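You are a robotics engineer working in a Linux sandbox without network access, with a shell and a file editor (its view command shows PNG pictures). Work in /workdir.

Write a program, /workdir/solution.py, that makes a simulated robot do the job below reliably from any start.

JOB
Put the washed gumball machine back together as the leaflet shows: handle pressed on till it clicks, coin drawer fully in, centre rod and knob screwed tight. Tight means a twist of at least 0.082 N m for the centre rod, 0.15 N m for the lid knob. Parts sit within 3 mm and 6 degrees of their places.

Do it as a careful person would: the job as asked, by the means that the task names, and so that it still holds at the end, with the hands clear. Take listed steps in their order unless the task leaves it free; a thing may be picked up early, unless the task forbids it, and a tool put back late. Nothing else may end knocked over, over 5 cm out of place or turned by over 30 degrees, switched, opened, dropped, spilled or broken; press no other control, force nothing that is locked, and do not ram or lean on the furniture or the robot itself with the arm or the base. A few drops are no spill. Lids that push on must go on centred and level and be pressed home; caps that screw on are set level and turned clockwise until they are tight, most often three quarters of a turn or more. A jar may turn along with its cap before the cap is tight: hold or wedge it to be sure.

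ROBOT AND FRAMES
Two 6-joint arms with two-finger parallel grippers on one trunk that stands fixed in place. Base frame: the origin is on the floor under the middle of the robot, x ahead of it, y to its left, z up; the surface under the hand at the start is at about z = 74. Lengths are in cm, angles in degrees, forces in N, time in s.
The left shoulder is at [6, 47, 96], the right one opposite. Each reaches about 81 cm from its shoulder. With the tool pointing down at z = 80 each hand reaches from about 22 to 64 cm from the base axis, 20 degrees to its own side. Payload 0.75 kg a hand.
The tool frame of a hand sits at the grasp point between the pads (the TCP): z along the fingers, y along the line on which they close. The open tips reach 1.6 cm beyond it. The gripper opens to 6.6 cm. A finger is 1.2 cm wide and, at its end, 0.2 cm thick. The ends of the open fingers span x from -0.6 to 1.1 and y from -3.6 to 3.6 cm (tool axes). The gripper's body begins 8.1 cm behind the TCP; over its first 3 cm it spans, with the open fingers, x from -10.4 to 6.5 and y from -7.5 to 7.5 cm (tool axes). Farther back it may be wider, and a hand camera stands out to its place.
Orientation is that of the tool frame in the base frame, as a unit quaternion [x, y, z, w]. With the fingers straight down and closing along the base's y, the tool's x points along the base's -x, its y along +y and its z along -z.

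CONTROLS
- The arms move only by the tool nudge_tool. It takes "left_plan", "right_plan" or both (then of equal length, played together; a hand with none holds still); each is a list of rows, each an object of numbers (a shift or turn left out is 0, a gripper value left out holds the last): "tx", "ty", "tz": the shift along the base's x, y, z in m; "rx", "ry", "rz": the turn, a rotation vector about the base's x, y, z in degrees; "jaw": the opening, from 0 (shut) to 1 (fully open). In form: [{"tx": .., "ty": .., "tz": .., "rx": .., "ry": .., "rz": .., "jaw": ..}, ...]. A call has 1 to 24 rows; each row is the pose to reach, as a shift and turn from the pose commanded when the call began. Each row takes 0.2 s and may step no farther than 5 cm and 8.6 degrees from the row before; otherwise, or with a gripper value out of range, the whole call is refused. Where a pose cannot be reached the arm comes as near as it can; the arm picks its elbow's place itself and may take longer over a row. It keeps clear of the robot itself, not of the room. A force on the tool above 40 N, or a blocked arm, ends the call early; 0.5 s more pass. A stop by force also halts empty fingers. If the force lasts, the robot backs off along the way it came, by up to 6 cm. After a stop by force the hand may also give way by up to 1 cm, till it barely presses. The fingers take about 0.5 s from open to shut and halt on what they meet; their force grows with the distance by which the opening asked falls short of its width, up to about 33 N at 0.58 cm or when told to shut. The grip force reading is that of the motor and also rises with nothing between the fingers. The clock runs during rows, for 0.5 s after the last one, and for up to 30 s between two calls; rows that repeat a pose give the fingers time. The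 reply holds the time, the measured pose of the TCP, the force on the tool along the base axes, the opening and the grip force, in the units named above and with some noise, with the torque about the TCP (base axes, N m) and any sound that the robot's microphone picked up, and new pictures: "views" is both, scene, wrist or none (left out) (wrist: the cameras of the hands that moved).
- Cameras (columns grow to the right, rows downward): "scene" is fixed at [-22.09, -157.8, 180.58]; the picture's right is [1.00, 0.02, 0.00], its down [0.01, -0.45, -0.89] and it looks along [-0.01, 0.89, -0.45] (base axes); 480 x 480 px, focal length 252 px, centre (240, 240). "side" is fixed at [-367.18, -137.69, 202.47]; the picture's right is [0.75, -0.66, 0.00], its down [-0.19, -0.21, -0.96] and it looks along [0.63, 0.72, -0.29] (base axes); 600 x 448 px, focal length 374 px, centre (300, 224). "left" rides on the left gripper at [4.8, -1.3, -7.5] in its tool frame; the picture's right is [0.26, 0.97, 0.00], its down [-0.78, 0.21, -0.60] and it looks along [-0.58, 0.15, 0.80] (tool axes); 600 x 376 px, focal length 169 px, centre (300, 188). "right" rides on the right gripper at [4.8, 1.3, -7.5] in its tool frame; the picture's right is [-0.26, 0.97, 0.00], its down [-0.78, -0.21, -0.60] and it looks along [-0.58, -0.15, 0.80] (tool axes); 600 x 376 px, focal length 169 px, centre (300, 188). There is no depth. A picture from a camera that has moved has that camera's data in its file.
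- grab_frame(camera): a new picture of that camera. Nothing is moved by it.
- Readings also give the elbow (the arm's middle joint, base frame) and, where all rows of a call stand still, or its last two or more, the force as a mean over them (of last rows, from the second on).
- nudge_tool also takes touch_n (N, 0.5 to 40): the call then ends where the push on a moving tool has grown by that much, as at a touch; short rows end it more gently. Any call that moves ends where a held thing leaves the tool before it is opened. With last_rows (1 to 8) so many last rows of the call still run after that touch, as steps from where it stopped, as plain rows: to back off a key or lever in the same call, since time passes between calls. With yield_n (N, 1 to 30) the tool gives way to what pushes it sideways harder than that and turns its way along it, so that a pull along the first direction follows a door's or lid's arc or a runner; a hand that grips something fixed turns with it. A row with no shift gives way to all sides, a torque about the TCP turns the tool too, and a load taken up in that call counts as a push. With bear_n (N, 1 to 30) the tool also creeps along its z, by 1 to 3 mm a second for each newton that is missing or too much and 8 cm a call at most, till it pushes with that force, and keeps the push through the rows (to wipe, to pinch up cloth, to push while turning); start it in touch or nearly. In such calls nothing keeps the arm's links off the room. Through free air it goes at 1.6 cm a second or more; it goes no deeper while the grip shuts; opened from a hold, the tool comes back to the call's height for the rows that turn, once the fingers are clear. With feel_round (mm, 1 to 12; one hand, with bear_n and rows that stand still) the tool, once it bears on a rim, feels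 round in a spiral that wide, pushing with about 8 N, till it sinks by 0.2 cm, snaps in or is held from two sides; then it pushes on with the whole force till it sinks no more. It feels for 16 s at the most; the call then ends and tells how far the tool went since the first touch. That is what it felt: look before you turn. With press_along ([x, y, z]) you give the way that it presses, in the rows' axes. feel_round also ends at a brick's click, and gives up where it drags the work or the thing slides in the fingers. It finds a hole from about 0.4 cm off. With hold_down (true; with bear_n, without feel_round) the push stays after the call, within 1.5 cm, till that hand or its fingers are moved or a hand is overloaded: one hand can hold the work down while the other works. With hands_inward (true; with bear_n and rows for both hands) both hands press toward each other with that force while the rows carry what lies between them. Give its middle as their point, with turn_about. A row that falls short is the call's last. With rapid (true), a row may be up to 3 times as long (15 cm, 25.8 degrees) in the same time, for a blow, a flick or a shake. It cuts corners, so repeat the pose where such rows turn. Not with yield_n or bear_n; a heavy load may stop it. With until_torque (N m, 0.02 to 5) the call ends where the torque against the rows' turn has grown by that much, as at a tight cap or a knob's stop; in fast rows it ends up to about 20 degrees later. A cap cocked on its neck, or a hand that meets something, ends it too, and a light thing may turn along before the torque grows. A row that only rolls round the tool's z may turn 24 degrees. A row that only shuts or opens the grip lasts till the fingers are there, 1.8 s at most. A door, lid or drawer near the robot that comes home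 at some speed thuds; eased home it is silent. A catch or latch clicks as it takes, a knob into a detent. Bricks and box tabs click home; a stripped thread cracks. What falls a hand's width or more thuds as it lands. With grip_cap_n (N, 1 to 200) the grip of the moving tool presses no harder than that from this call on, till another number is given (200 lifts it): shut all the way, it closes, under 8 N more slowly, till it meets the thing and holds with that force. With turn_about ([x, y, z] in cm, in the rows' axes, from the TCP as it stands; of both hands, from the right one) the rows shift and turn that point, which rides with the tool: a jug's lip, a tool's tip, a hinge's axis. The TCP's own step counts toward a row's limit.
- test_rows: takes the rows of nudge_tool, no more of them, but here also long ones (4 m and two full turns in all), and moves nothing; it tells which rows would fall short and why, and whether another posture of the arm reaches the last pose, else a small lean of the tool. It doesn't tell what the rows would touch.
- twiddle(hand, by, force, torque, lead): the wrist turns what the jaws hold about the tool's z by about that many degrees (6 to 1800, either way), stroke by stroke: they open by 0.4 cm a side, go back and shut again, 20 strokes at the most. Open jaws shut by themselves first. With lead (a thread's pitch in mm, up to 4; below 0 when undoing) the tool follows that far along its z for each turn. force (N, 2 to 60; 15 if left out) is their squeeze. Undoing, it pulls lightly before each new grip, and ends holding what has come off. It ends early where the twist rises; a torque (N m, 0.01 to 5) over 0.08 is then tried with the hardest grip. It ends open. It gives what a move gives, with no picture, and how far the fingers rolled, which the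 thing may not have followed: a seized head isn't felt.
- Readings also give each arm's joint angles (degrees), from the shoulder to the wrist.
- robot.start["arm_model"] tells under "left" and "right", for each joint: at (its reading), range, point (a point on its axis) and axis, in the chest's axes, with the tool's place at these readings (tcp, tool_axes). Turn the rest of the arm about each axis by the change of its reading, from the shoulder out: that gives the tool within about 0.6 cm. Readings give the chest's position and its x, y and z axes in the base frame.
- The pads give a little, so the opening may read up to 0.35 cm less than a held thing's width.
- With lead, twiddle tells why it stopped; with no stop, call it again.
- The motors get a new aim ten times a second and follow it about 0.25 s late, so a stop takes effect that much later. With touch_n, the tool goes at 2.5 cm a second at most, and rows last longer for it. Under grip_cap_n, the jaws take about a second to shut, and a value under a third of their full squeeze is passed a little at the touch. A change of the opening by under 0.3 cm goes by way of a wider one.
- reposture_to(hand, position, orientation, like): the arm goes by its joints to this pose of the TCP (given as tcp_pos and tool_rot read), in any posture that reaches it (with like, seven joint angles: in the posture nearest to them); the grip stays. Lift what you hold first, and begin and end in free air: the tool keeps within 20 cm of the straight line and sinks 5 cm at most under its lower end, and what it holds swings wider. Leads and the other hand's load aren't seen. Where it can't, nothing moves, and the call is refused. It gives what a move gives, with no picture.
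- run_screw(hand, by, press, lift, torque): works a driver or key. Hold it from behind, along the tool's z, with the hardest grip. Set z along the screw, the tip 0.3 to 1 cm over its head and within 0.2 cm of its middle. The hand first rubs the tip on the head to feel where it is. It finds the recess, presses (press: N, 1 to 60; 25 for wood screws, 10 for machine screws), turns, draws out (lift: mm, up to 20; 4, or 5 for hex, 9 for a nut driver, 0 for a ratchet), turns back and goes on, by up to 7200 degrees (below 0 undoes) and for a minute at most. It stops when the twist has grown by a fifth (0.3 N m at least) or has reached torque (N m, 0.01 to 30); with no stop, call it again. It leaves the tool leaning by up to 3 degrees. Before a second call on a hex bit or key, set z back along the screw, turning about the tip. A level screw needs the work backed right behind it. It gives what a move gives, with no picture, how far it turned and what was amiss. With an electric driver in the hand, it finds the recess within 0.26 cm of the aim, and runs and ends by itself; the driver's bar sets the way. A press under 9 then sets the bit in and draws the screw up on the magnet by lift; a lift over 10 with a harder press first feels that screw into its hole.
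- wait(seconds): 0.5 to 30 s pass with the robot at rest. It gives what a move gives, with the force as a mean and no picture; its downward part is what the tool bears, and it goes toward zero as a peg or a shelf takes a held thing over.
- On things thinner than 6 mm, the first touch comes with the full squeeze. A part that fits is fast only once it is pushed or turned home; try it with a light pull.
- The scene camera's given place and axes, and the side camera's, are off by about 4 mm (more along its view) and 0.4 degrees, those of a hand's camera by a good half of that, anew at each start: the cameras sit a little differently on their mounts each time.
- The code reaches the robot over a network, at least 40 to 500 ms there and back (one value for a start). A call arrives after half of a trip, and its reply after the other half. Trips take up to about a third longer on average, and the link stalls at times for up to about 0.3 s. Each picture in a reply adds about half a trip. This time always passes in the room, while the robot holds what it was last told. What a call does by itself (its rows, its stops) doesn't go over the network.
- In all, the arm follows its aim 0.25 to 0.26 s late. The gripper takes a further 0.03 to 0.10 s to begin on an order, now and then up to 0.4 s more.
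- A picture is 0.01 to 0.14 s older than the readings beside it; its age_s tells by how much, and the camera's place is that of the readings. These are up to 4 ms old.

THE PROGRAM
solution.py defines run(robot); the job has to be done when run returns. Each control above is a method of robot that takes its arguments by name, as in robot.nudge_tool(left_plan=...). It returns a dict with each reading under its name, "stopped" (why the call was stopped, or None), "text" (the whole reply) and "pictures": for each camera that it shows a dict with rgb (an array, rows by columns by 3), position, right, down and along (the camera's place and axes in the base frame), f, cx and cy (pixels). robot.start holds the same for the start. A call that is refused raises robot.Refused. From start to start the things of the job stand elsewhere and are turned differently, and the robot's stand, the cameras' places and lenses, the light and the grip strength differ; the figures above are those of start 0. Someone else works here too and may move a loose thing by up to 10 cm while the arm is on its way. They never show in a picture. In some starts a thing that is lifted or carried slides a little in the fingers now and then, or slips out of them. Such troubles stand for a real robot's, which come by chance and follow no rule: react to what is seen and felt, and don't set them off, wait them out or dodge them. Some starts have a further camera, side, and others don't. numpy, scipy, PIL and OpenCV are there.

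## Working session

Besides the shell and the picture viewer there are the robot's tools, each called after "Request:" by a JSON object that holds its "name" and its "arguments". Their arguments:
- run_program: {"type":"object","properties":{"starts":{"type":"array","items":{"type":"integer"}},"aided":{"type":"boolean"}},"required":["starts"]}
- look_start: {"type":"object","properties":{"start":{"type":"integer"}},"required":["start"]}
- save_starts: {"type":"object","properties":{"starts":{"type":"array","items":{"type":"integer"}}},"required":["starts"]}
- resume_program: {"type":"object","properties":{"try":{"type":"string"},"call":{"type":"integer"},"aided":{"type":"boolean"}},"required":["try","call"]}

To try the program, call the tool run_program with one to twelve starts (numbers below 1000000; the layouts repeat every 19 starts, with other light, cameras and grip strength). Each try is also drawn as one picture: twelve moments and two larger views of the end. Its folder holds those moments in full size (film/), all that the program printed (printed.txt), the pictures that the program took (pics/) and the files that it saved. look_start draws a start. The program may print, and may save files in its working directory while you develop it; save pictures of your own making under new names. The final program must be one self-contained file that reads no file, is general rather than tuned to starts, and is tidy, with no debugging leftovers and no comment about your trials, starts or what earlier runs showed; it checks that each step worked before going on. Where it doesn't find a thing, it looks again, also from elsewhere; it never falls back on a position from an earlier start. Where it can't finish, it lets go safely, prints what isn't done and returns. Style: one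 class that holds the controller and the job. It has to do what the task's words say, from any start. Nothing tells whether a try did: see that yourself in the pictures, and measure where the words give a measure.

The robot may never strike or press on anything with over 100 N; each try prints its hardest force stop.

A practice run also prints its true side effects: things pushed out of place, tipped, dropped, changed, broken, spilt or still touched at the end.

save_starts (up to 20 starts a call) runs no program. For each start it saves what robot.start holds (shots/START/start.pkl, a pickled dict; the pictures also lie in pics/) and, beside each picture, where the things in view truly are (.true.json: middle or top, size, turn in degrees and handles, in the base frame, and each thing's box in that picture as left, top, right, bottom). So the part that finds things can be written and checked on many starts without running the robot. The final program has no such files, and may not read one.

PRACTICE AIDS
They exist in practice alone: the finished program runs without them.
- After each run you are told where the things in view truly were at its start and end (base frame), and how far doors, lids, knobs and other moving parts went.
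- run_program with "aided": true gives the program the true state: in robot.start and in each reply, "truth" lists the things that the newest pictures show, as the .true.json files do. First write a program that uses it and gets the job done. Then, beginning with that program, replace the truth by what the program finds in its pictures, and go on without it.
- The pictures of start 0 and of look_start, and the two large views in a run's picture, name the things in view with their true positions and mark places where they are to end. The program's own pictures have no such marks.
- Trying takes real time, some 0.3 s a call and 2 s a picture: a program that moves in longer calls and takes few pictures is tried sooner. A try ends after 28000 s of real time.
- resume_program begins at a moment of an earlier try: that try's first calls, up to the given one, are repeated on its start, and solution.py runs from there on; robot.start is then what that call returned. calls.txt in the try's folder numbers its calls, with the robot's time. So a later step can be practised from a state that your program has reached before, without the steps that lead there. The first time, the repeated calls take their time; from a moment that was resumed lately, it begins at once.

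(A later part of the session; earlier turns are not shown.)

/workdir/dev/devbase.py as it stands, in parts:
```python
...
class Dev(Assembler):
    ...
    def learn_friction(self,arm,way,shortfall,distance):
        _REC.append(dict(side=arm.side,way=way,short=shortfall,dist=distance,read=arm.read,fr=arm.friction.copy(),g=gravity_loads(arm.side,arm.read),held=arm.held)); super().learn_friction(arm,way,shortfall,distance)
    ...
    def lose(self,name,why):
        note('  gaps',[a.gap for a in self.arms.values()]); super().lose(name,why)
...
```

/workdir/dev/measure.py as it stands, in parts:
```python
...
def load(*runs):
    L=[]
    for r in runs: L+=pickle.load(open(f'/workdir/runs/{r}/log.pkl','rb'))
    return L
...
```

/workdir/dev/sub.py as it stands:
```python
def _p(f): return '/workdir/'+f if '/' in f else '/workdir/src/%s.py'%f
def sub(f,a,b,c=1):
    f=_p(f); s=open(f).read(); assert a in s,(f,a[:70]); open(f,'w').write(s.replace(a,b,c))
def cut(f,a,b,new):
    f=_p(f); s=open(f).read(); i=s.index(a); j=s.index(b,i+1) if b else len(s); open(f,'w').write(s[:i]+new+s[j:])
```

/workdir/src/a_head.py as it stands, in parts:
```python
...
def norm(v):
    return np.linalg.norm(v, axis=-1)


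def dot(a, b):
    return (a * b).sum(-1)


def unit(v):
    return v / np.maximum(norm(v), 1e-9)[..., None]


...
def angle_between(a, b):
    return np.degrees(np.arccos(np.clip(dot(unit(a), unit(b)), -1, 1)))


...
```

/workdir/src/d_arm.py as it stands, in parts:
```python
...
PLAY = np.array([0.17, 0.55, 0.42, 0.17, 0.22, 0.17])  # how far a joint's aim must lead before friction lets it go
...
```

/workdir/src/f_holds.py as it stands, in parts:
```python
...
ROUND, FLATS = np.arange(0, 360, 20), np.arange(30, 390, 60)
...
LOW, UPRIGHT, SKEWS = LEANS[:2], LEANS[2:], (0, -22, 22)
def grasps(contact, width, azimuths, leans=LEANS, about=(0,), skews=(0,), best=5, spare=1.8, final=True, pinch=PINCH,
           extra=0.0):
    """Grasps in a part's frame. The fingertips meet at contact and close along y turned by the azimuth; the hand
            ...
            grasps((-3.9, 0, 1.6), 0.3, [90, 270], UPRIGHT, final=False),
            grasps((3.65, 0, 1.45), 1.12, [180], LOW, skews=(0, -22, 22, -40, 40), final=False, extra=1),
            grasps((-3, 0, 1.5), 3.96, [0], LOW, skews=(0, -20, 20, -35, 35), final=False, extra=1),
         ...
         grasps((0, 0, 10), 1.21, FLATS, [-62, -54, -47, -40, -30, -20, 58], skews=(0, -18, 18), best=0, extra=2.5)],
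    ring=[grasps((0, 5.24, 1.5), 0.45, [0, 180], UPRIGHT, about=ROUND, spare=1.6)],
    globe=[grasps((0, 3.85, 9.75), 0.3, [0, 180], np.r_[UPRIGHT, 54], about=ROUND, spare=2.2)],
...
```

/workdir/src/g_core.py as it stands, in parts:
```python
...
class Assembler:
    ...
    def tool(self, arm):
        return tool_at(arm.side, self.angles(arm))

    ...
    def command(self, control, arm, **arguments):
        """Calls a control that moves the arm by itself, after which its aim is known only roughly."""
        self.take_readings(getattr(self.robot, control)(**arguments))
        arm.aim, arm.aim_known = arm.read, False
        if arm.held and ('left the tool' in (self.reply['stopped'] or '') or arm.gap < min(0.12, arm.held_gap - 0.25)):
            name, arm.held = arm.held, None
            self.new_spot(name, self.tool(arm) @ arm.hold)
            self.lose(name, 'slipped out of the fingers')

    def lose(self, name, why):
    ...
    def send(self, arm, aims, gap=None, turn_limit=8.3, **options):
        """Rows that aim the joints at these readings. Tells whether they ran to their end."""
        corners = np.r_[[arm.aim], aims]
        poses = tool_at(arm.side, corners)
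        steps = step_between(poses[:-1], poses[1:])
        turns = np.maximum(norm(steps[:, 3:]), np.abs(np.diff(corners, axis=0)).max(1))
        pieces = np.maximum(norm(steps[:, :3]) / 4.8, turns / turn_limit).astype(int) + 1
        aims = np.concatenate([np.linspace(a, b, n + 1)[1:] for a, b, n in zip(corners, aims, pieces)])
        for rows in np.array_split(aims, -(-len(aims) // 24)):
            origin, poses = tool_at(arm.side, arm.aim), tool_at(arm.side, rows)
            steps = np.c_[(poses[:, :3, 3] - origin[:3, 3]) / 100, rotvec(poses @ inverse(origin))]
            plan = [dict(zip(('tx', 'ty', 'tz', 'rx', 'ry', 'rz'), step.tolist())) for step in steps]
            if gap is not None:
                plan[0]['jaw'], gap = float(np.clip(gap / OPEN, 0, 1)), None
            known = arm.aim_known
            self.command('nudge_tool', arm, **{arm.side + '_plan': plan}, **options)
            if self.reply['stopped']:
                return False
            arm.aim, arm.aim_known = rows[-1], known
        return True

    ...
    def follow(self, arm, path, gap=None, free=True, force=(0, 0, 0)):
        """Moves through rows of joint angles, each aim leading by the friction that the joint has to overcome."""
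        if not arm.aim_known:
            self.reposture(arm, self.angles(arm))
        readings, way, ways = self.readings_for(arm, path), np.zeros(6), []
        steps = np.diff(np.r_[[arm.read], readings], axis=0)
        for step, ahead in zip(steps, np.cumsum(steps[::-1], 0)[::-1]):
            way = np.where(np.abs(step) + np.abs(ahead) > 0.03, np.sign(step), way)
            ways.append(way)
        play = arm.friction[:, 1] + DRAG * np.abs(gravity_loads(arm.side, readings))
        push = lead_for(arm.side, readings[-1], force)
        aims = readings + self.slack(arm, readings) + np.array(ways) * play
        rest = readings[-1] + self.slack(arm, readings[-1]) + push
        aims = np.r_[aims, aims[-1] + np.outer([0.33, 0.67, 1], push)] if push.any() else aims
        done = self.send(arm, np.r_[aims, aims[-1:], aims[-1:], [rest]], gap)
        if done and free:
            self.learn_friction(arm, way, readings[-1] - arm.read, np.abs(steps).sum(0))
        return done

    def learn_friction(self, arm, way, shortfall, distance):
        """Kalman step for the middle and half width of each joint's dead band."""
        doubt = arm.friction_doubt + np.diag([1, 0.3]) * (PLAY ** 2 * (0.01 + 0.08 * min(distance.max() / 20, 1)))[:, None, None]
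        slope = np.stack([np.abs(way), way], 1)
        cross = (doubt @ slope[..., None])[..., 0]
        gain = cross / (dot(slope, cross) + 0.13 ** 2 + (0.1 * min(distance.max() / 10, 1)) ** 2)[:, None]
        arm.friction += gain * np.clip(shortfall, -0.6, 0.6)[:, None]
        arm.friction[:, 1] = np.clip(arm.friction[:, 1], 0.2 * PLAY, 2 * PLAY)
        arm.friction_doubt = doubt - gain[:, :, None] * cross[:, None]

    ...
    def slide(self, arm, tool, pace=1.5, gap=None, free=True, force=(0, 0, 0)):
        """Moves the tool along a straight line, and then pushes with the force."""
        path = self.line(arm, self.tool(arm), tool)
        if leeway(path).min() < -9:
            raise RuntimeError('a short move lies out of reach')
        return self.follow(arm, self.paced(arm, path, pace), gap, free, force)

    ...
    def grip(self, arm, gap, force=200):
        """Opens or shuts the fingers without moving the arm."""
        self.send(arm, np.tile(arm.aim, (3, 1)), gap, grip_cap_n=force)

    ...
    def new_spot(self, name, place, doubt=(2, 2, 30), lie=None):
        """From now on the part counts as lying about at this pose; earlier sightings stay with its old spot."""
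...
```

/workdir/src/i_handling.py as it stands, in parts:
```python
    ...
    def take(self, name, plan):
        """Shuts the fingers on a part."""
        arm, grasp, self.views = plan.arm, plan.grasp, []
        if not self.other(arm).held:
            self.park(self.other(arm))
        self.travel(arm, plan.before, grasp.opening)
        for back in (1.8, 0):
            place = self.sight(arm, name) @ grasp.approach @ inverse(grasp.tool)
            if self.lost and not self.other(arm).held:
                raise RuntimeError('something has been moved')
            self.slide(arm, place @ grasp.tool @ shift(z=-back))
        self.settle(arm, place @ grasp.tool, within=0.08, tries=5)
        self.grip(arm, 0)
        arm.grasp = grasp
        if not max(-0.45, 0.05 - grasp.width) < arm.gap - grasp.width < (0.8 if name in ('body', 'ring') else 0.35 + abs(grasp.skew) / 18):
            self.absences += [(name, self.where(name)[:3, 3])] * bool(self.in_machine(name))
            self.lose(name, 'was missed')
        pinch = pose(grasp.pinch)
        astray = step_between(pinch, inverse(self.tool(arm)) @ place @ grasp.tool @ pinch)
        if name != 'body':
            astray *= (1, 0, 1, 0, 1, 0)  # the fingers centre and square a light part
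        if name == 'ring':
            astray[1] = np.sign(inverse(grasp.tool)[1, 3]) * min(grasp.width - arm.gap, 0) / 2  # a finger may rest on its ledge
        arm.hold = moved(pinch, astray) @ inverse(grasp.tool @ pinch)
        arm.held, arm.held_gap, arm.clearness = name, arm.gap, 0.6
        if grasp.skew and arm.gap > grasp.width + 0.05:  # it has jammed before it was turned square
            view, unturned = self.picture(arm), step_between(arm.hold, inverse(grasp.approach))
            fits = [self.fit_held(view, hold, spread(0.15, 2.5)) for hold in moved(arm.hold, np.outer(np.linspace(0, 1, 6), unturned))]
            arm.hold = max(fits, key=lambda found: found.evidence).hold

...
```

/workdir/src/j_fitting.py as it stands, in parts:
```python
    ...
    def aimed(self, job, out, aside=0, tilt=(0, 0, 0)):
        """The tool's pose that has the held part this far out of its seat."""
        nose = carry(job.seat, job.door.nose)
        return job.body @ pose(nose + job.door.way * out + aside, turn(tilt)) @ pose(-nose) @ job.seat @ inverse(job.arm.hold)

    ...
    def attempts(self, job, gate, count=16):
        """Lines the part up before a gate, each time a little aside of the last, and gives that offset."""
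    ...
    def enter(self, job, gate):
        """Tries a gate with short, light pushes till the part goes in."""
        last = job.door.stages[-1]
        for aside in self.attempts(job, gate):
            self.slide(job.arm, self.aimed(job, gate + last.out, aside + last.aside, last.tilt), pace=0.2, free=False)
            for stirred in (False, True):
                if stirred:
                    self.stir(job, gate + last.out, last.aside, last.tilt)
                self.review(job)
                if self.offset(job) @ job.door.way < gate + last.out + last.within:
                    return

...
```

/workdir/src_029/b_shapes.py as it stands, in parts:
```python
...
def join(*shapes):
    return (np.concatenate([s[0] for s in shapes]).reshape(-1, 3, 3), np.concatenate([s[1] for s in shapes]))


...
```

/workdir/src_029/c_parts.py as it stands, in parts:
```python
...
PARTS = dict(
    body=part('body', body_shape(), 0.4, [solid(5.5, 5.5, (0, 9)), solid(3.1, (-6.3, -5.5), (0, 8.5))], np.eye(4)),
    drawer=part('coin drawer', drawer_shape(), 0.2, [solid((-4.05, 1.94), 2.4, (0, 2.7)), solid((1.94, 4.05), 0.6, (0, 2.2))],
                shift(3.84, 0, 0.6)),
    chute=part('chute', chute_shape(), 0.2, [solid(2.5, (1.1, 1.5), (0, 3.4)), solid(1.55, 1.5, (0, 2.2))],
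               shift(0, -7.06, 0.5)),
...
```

```bash
cd /workdir && export OMP_NUM_THREADS=1; cat > /tmp/f.py <<'E'
import pickle,numpy as np
np.set_printoptions(precision=2,suppress=True,linewidth=220)
for s in (38,44,51,52,53,54,55,56):
    d=pickle.load(open('runs/031_start%d/log.pkl'%s,'rb'))
    S=np.array([np.abs(r['short']).max() for r in d['rec']]); F=np.array([r['fr'][:,0] for r in d['rec']])
    print(s,len(S),np.percentile(S,[50,90,99,100]),np.abs(F).max(0))
E
python /tmp/f.py; for s in 38 44 51 52 53 54 55; do echo "== $s"; grep -E "INSTALL (rod|knob)|    roll|TRUE (rod|knob)" runs/031_start$s/notes.txt | cut -c1-150 | tail -9; done
```

```text
38 269 [0.25 0.48 0.96 1.74] [0.16 0.51 0.71 0.34 0.65 0.34]
44 334 [0.3  0.59 0.9  1.36] [0.96 0.65 0.57 0.49 0.42 0.64]
51 243 [0.29 0.56 0.99 1.37] [0.2  0.32 0.65 0.44 0.37 0.53]
52 218 [0.23 0.46 0.59 0.93] [0.16 0.34 0.31 0.23 0.27 0.38]
53 248 [0.25 0.44 0.57 0.74] [0.12 0.38 0.45 0.33 0.32 0.37]
54 275 [0.24 0.45 0.78 0.98] [0.12 0.42 1.01 0.39 0.62 0.39]
55 264 [0.31 0.55 0.97 1.  ] [0.18 0.43 0.51 0.3  0.46 0.4 ]
56 414 [0.31 0.58 1.24 1.63] [0.54 1.31 1.   0.68 0.53 0.42]
== 38
[1668 c739 p176]     roll 45 {} True 42.60 gap 2.49 m 0.35
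[1683 c749 p177]     roll 45 {} True 44.38 gap 1.96 m 0.07
[1694 c756 p178]       TRUE knob in body [ 0.04  0.02 21.8 ] yaw -167.00 tilt 0 body [33.1, -4.7, 78.5] 50.00 0
[1694 c756 p178] INSTALL knob
[1741 c782 p182]     roll 45 {} True 42.76 gap 2.52 m 0.29
[1758 c793 p183]     roll 45 {} True 42.48 gap 2.45 m 0.34
[1774 c803 p184]     roll 45 {} True 42.49 gap 2.52 m 0.30
[1788 c812 p185]     roll 25 {'until_torque': 0.16} False 1.01 gap 2.51 m -0.17
[1795 c817 p186]       TRUE knob in body [ 0.01  0.02 21.8 ] yaw -175.00 tilt 0 body [33.3, -4.9, 78.5] 46.00 0
== 44
[954 c467 p117]     roll 0 {} True 0.11 gap 1.10 m -0.09
[967 c475 p118]     roll 25 {'until_torque': 0.14} False 2.37 gap 1.12 m 0.02
[973 c480 p119]       TRUE rod in body [ 0.06  0.01 14.6 ] yaw -27.00 tilt 0 body [35.6, -6.9, 78.5] 22.00 0
[1546 c759 p179] INSTALL knob
[1707 c825 p188]     roll 45 {} True 43.33 gap 2.50 m 0.30
[1727 c837 p189]     roll 45 {} True 43.68 gap 2.51 m 0.13
[1746 c850 p190]     roll 45 {} True 42.92 gap 2.47 m 0.31
[1764 c862 p191]     roll 25 {'until_torque': 0.16} False 4.93 gap 2.48 m -0.11
[1770 c867 p192]       TRUE knob in body [-0.03 -0.   21.8 ] yaw -115.00 tilt 0 body [37.3, -6.1, 78.5] -4.00 0
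== 51
[1038 c475 p114]     roll 0 {} True 0.21 gap 1.13 m -0.12
[1054 c486 p115]     roll 25 {'until_torque': 0.14} False 0.81 gap 1.10 m -0.11
[1061 c491 p116]       TRUE rod in body [ 0.04  0.01 14.6 ] yaw 106.00 tilt 0 body [39.9, -8.8, 78.5] -99.00 0
[1264 c591 p144] INSTALL knob
[1441 c661 p153]     roll 45 {} True 42.99 gap 2.49 m 0.39
[1460 c673 p154]     roll 45 {} True 42.84 gap 2.50 m 0.24
[1480 c686 p155]     roll 45 {} True 42.71 gap 2.50 m 0.42
[1492 c695 p156]     roll 25 {'until_torque': 0.16} False 0.38 gap 2.50 m -0.09
[1498 c700 p157]       TRUE knob in body [ 0.07  0.04 21.8 ] yaw 174.00 tilt 0 body [40.3, -9.6, 78.5] -108.00 0
== 52
[1044 c463 p121]     roll 0 {} True 0.10 gap 1.12 m 0.00
[1058 c472 p122]     roll 25 {'until_torque': 0.14} False 0.76 gap 1.12 m -0.02
[1064 c477 p123]       TRUE rod in body [-0.06  0.02 14.6 ] yaw 129.00 tilt 0 body [34.2, -3.5, 78.5] 37.00 0
[1315 c596 p153] INSTALL knob
[1499 c666 p163]     roll 45 {} True 43.31 gap 2.52 m 0.28
[1514 c676 p164]     roll 45 {} True 43.51 gap 2.52 m 0.17
[1529 c687 p165]     roll 45 {} True 43.77 gap 2.54 m 0.17
[1543 c696 p166]     roll 25 {'until_torque': 0.16} False 2.56 gap 2.43 m -0.02
[1549 c701 p167]       TRUE knob in body [ 0.08  0.04 21.8 ] yaw 72.00 tilt 0 body [34.1, -3.6, 78.5] 37.00 0
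== 53
[1182 c542 p137]     roll 0 {} True 0.07 gap 1.13 m -0.09
[1199 c553 p138]     roll 25 {'until_torque': 0.14} False 1.92 gap 1.12 m -0.08
[1205 c558 p139]       TRUE rod in body [ 0.01 -0.04 14.6 ] yaw 129.00 tilt 0 body [33.8, -5.0, 78.5] -122.00 0
[1415 c653 p166] INSTALL knob
[1586 c719 p175]     roll 45 {} True 43.19 gap 2.51 m 0.28
[1608 c732 p176]     roll 45 {} True 43.30 gap 2.46 m 0.30
[1623 c742 p177]     roll 45 {} True 43.24 gap 2.54 m 0.26
[1640 c752 p178]     roll 25 {'until_torque': 0.16} False 6.48 gap 2.49 m -0.02
[1646 c757 p179]       TRUE knob in body [-0.01 -0.04 21.8 ] yaw -126.00 tilt 0 body [33.2, -5.6, 78.5] -125.00 0
== 54
[1175 c554 p135]     roll 0 {} True 0.28 gap 1.07 m -0.08
[1193 c566 p136]     roll 25 {'until_torque': 0.14} False 0.71 gap 1.10 m -0.04
[1200 c571 p137]       TRUE rod in body [-0.06  0.01 14.6 ] yaw -8.00 tilt 0 body [40.2, 7.5, 78.5] 158.00 0
[1385 c663 p165] INSTALL knob
[1597 c756 p179]     roll 45 {} True 43.05 gap 2.50 m 0.32
[1614 c767 p180]     roll 45 {} True 43.23 gap 2.48 m 0.16
[1629 c777 p181]     roll 45 {} True 42.99 gap 2.49 m 0.31
[1649 c789 p182]     roll 25 {'until_torque': 0.16} False 7.36 gap 2.50 m -0.04
[1655 c794 p183]       TRUE knob in body [ 0.04 -0.04 21.8 ] yaw -116.00 tilt 0 body [39.8, 7.3, 78.5] 152.00 0
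== 55
[1173 c550 p132]     roll 0 {} True 0.27 gap 1.11 m -0.08
[1187 c559 p133]     roll 25 {'until_torque': 0.14} False 0.90 gap 1.09 m 0.00
[1194 c564 p134]       TRUE rod in body [-0.09  0.04 14.6 ] yaw 89.00 tilt 0 body [33.3, 8.1, 78.5] 15.00 0
[1431 c663 p161] INSTALL knob
[1601 c731 p170]     roll 45 {} True 43.40 gap 2.48 m 0.34
[1620 c743 p171]     roll 45 {} True 42.90 gap 2.49 m 0.32
[1639 c756 p172]     roll 45 {} True 42.99 gap 2.47 m 0.32
[1657 c768 p173]     roll 25 {'until_torque': 0.16} False 1.19 gap 2.49 m -0.00
[1663 c773 p174]       TRUE knob in body [ 0.06 -0.   21.8 ] yaw 105.00 tilt 0 body [32.6, 8.6, 78.5] 8.00 0
```

```bash
cd /workdir && export OMP_NUM_THREADS=1; cp -r src src_031; cat > /tmp/e.py <<'E'
exec(open('/workdir/dev/sub.py').read())
sub('g_core',"""            arm.aim, arm.aim_known = rows[-1], known
""","""            if 'out of reach' not in self.reply['text']:
                arm.aim, arm.aim_known = rows[-1], known
""")
sub('g_core',"""        if done and free:
            self.learn_friction(arm, way, readings[-1] - arm.read, np.abs(steps).sum(0))
""","""        if done and free and arm.aim_known:
            self.learn_friction(arm, way, readings[-1] - arm.read, np.abs(steps).sum(0))
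            arm.aim_known = np.abs(readings[-1] - arm.read).max() < 1.5
""")
sub('g_core',"""        arm.friction[:, 1] = np.clip(arm.friction[:, 1], 0.2 * PLAY, 2 * PLAY)
""","""        arm.friction = np.c_[np.clip(arm.friction[:, 0], -1.3, 1.3), np.clip(arm.friction[:, 1], 0.2 * PLAY, 2 * PLAY)]
""")
sub('g_core',"""            name, arm.held = arm.held, None
            self.new_spot(name, self.tool(arm) @ arm.hold)
            self.lose(name, 'slipped out of the fingers')
""","""            self.lose_hold(arm)

    def lose_hold(self, arm):
        name, arm.held, arm.job = arm.held, None, None
        self.new_spot(name, self.tool(arm) @ arm.hold)
        self.lose(name, 'slipped out of the fingers')
""")
sub('i_handling',"""            name, arm.held = arm.held, None
            self.lose(name, 'is not in the hand')
""","""            self.lose_hold(arm)
""")
sub('i_handling',"""        self.grip(arm, 0)
        arm.grasp = grasp
""","""        if grasp.skew:  # gently at first, since a hard pinch on a slant would shoot the part away
            self.grip(arm, 0, 4)
        self.grip(arm, 0, 7 if grasp.skew and arm.gap > grasp.width + 0.25 else 200)
        arm.grasp = grasp
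""")
sub('j_fitting',"for aside in self.attempts(job, gate):\n            self.slide(job.arm, self.aimed(job, gate + last.out","for tried, aside in enumerate(self.attempts(job, gate)):\n            self.slide(job.arm, self.aimed(job, gate + last.out")
sub('j_fitting',"< gate + last.out + last.within:","< gate + last.out + last.within + 0.025 * tried:")
sub('f_holds',"""    ring=[grasps((0, 5.24, 1.5), 0.45, [0, 180], UPRIGHT, about=ROUND, spare=1.6)],""",
"""    ring=[grasps((0, 5.24, height), 0.45, [0, 180], leans, about=ROUND, spare=1.6)
          for height, leans in ((1.55, [-10, 0, 10]), (1.65, [-40, -25, 20, 30, 40, 47]))],""")
sub('f_holds',"grasps((3.65, 0, 1.45), 1.12, [180]","grasps((3.5, 0, 1.45), 1.12, [180]")
E
python /tmp/e.py; cat dev/off.py; cat > /tmp/h.py <<'E'
import sys; exec(''.join(open('/workdir/src/%s.py'%f).read() for f in('a_head','b_shapes','c_parts')))
from scipy.spatial import ConvexHull
np.set_printoptions(precision=2,suppress=True,linewidth=200)
rng=np.random.default_rng(0)
for n in 'drawer chute plate handle knob rod lid wheel baffle'.split():
    F=PARTS[n].shape[0]; vol=dot(F[:,0],np.cross(F[:,1],F[:,2])); mid=vol@F.sum(1)/4/vol.sum()
    V=F.reshape(-1,3)-mid; V=V[ConvexHull(V).vertices]
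    d=unit(rng.normal(size=(600,3)))
    for s in np.geomspace(0.06,0.002,400):
        t=unit(d[:,None]+s*np.r_[np.zeros((1,3)),rng.normal(size=(12,3))]); h=(t@V.T).max(-1); d=t[np.arange(len(d)),h.argmin(1)]
    if not PARTS[n].period or n in('rod','wheel','baffle'): d=np.c_[norm(d[:,:2]),0*d[:,0],d[:,2]]
    out=[]
    for x in d:
        for o in out:
            if angle_between(o[0],x)<4: o[1]+=1; break
        else: out.append([x,1])
    print(n,'com',mid)
    for x,c in sorted(out,key=lambda o:-o[1]):
        ax=np.cross(x,-Z); a=angle_between(x,-Z)
        if c>6: print('   down',x,'p',round(c/600,2),'rotvec',(unit(ax)*a).round(0),'h',(x@V.T).max().round(2))
E
python /tmp/h.py
```

```text
# offline stand-in: the program's state with the logged survey pictures
import sys,time,pickle,glob
exec(compile(''.join(open(f).read() for f in sorted(glob.glob('/workdir/src/[a-y]_*.py'))),'all','exec'))
sys.path.insert(0,'/workdir/dev'); from show import sheet
np.set_printoptions(precision=2, suppress=True, linewidth=220)
NAMES={'gumball machine body':'body','coin drawer':'drawer','gumball chute':'chute','coin plate':'plate','turning handle':'handle','dispensing wheel':'wheel','baffle plate':'baffle','centre rod':'rod','globe ring':'ring','gumball globe':'globe','globe lid':'lid','lid knob':'knob','rod rest':'rest','leaflet':'leaflet'}
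def true_pose(t):
    n=NAMES.get(t['name'],t['name'])
    return pose((t['centre'][0],t['centre'][1],t['foot_top_z'][0]))@spin(Z,t['yaw'])@shift(0,.4*(n=='body'))
class Off(Assembler):
    def find_mount(s,arm,p): pass
def offline(n,count=12,run='02[67]'):
    D=pickle.load(open(glob.glob(f'/workdir/runs/{run}_start{n}/log.pkl')[0],'rb'))
    me=Off(SimpleNamespace(start=pickle.load(open('/workdir/shots/0/start.pkl','rb')))); T={}
    for side,arm in me.arms.items(): arm.mount=D['state']['arms'][side].mount
    for e in D['log'][:count]:
        arm=me.arms[e['side']]; arm.read=e['read']; arm.gap=e['gap']
        v=me.view_of(arm,dict(f=e['f'],cx=e['centre'][0]+.5,cy=e['centre'][1]+.5,rgb=cv2.imdecode(e['rgb'],1)))
        v.mask=finger_mask(v,arm.mount,arm.gap); me.views.append(v); T.update(e['truth'])
    return me,T
drawer com [-0.76 -0.    1.13]
   down [ 0. -0. -1.] p 0.34 rotvec [ 0.  0. -0.] h 1.13
   down [-0.09 -0.    1.  ] p 0.3 rotvec [   0. -175.    0.] h 1.35
   down [-0.07  1.   -0.  ] p 0.15 rotvec [-90.  -7.   0.] h 2.22
   down [-0.07 -1.    0.  ] p 0.13 rotvec [90. -7.  0.] h 2.22
   down [-1.  0.  0.] p 0.07 rotvec [ -0. -90.   0.] h 3.29
chute com [-0.    0.47  1.24]
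   down [ 0.  1. -0.] p 0.27 rotvec [-90.   0.   0.] h 1.03
   down [ 0.   -0.06 -1.  ] p 0.25 rotvec [ 4.  0. -0.] h 1.2
   down [-0.   -0.43  0.9 ] p 0.18 rotvec [155.  -0.   0.] h 1.68
   down [ 0.94 -0.34  0.  ] p 0.12 rotvec [31. 85. -0.] h 2.13
   down [-0.94 -0.34 -0.  ] p 0.1 rotvec [ 31. -85.   0.] h 2.13
   down [ 0. -1.  0.] p 0.07 rotvec [90.  0. -0.] h 1.97
plate com [-0.    0.46  0.51]
   down [-0.   -0.04  1.  ] p 0.52 rotvec [178.  -0.   0.] h 1.15
   down [-0. -0. -1.] p 0.4 rotvec [ 0. -0.  0.] h 0.51
   down [-0.    1.    0.05] p 0.08 rotvec [-93.  -0.   0.] h 1.92
handle com [-0.   -0.    1.41]
   down [-0.   -0.99  0.12] p 0.34 rotvec [97. -0.  0.] h 0.65
   down [0.   0.99 0.12] p 0.29 rotvec [-97.   0.   0.] h 0.65
   down [ 0. -0.  1.] p 0.14 rotvec [ 65. 168.  -0.] h 0.98
   down [-0. -0. -1.] p 0.07 rotvec [ 0. -0.  0.] h 1.41
   down [-0.68 -0.   -0.73] p 0.06 rotvec [  0. -43.   0.] h 1.51
   down [ 0.68  0.   -0.73] p 0.05 rotvec [-0. 43.  0.] h 1.51
   down [-1. -0. -0.] p 0.03 rotvec [  0. -90.   0.] h 1.9
   down [ 1.  0. -0.] p 0.02 rotvec [-0. 90.  0.] h 1.9
knob com [-0.   -0.    0.81]
   down [ 1.  0. -0.] p 0.49 rotvec [-0. 90.  0.] h 1.28
   down [ 0.12 -0.    0.99] p 0.29 rotvec [  0. 173.  -0.] h 0.98
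   down [ 0. -0. -1.] p 0.22 rotvec [ 0.  0. -0.] h 0.81
rod com [-0.   -0.    7.02]
   down [ 1. -0.  0.] p 1.0 rotvec [ 0. 90. -0.] h 0.61
lid com [-0.   -0.    0.62]
   down [0. 0. 1.] p 0.57 rotvec [  0. 180.   0.] h 1.69
   down [ 0.  0. -1.] p 0.42 rotvec [-0.  0.  0.] h 0.62
wheel com [-0.    0.    0.56]
   down [ 0. -0.  1.] p 0.45 rotvec [  0. 180.  -0.] h 1.42
   down [ 0.  0. -1.] p 0.44 rotvec [-0.  0.  0.] h 0.56
   down [1. 0. 0.] p 0.11 rotvec [ 0. 90.  0.] h 4.6
baffle com [-0.   -0.    0.27]
   down [0. 0. 1.] p 0.52 rotvec [  0. 180.   0.] h 1.23
   down [ 0.  0. -1.] p 0.48 rotvec [-0.  0.  0.] h 0.27
```

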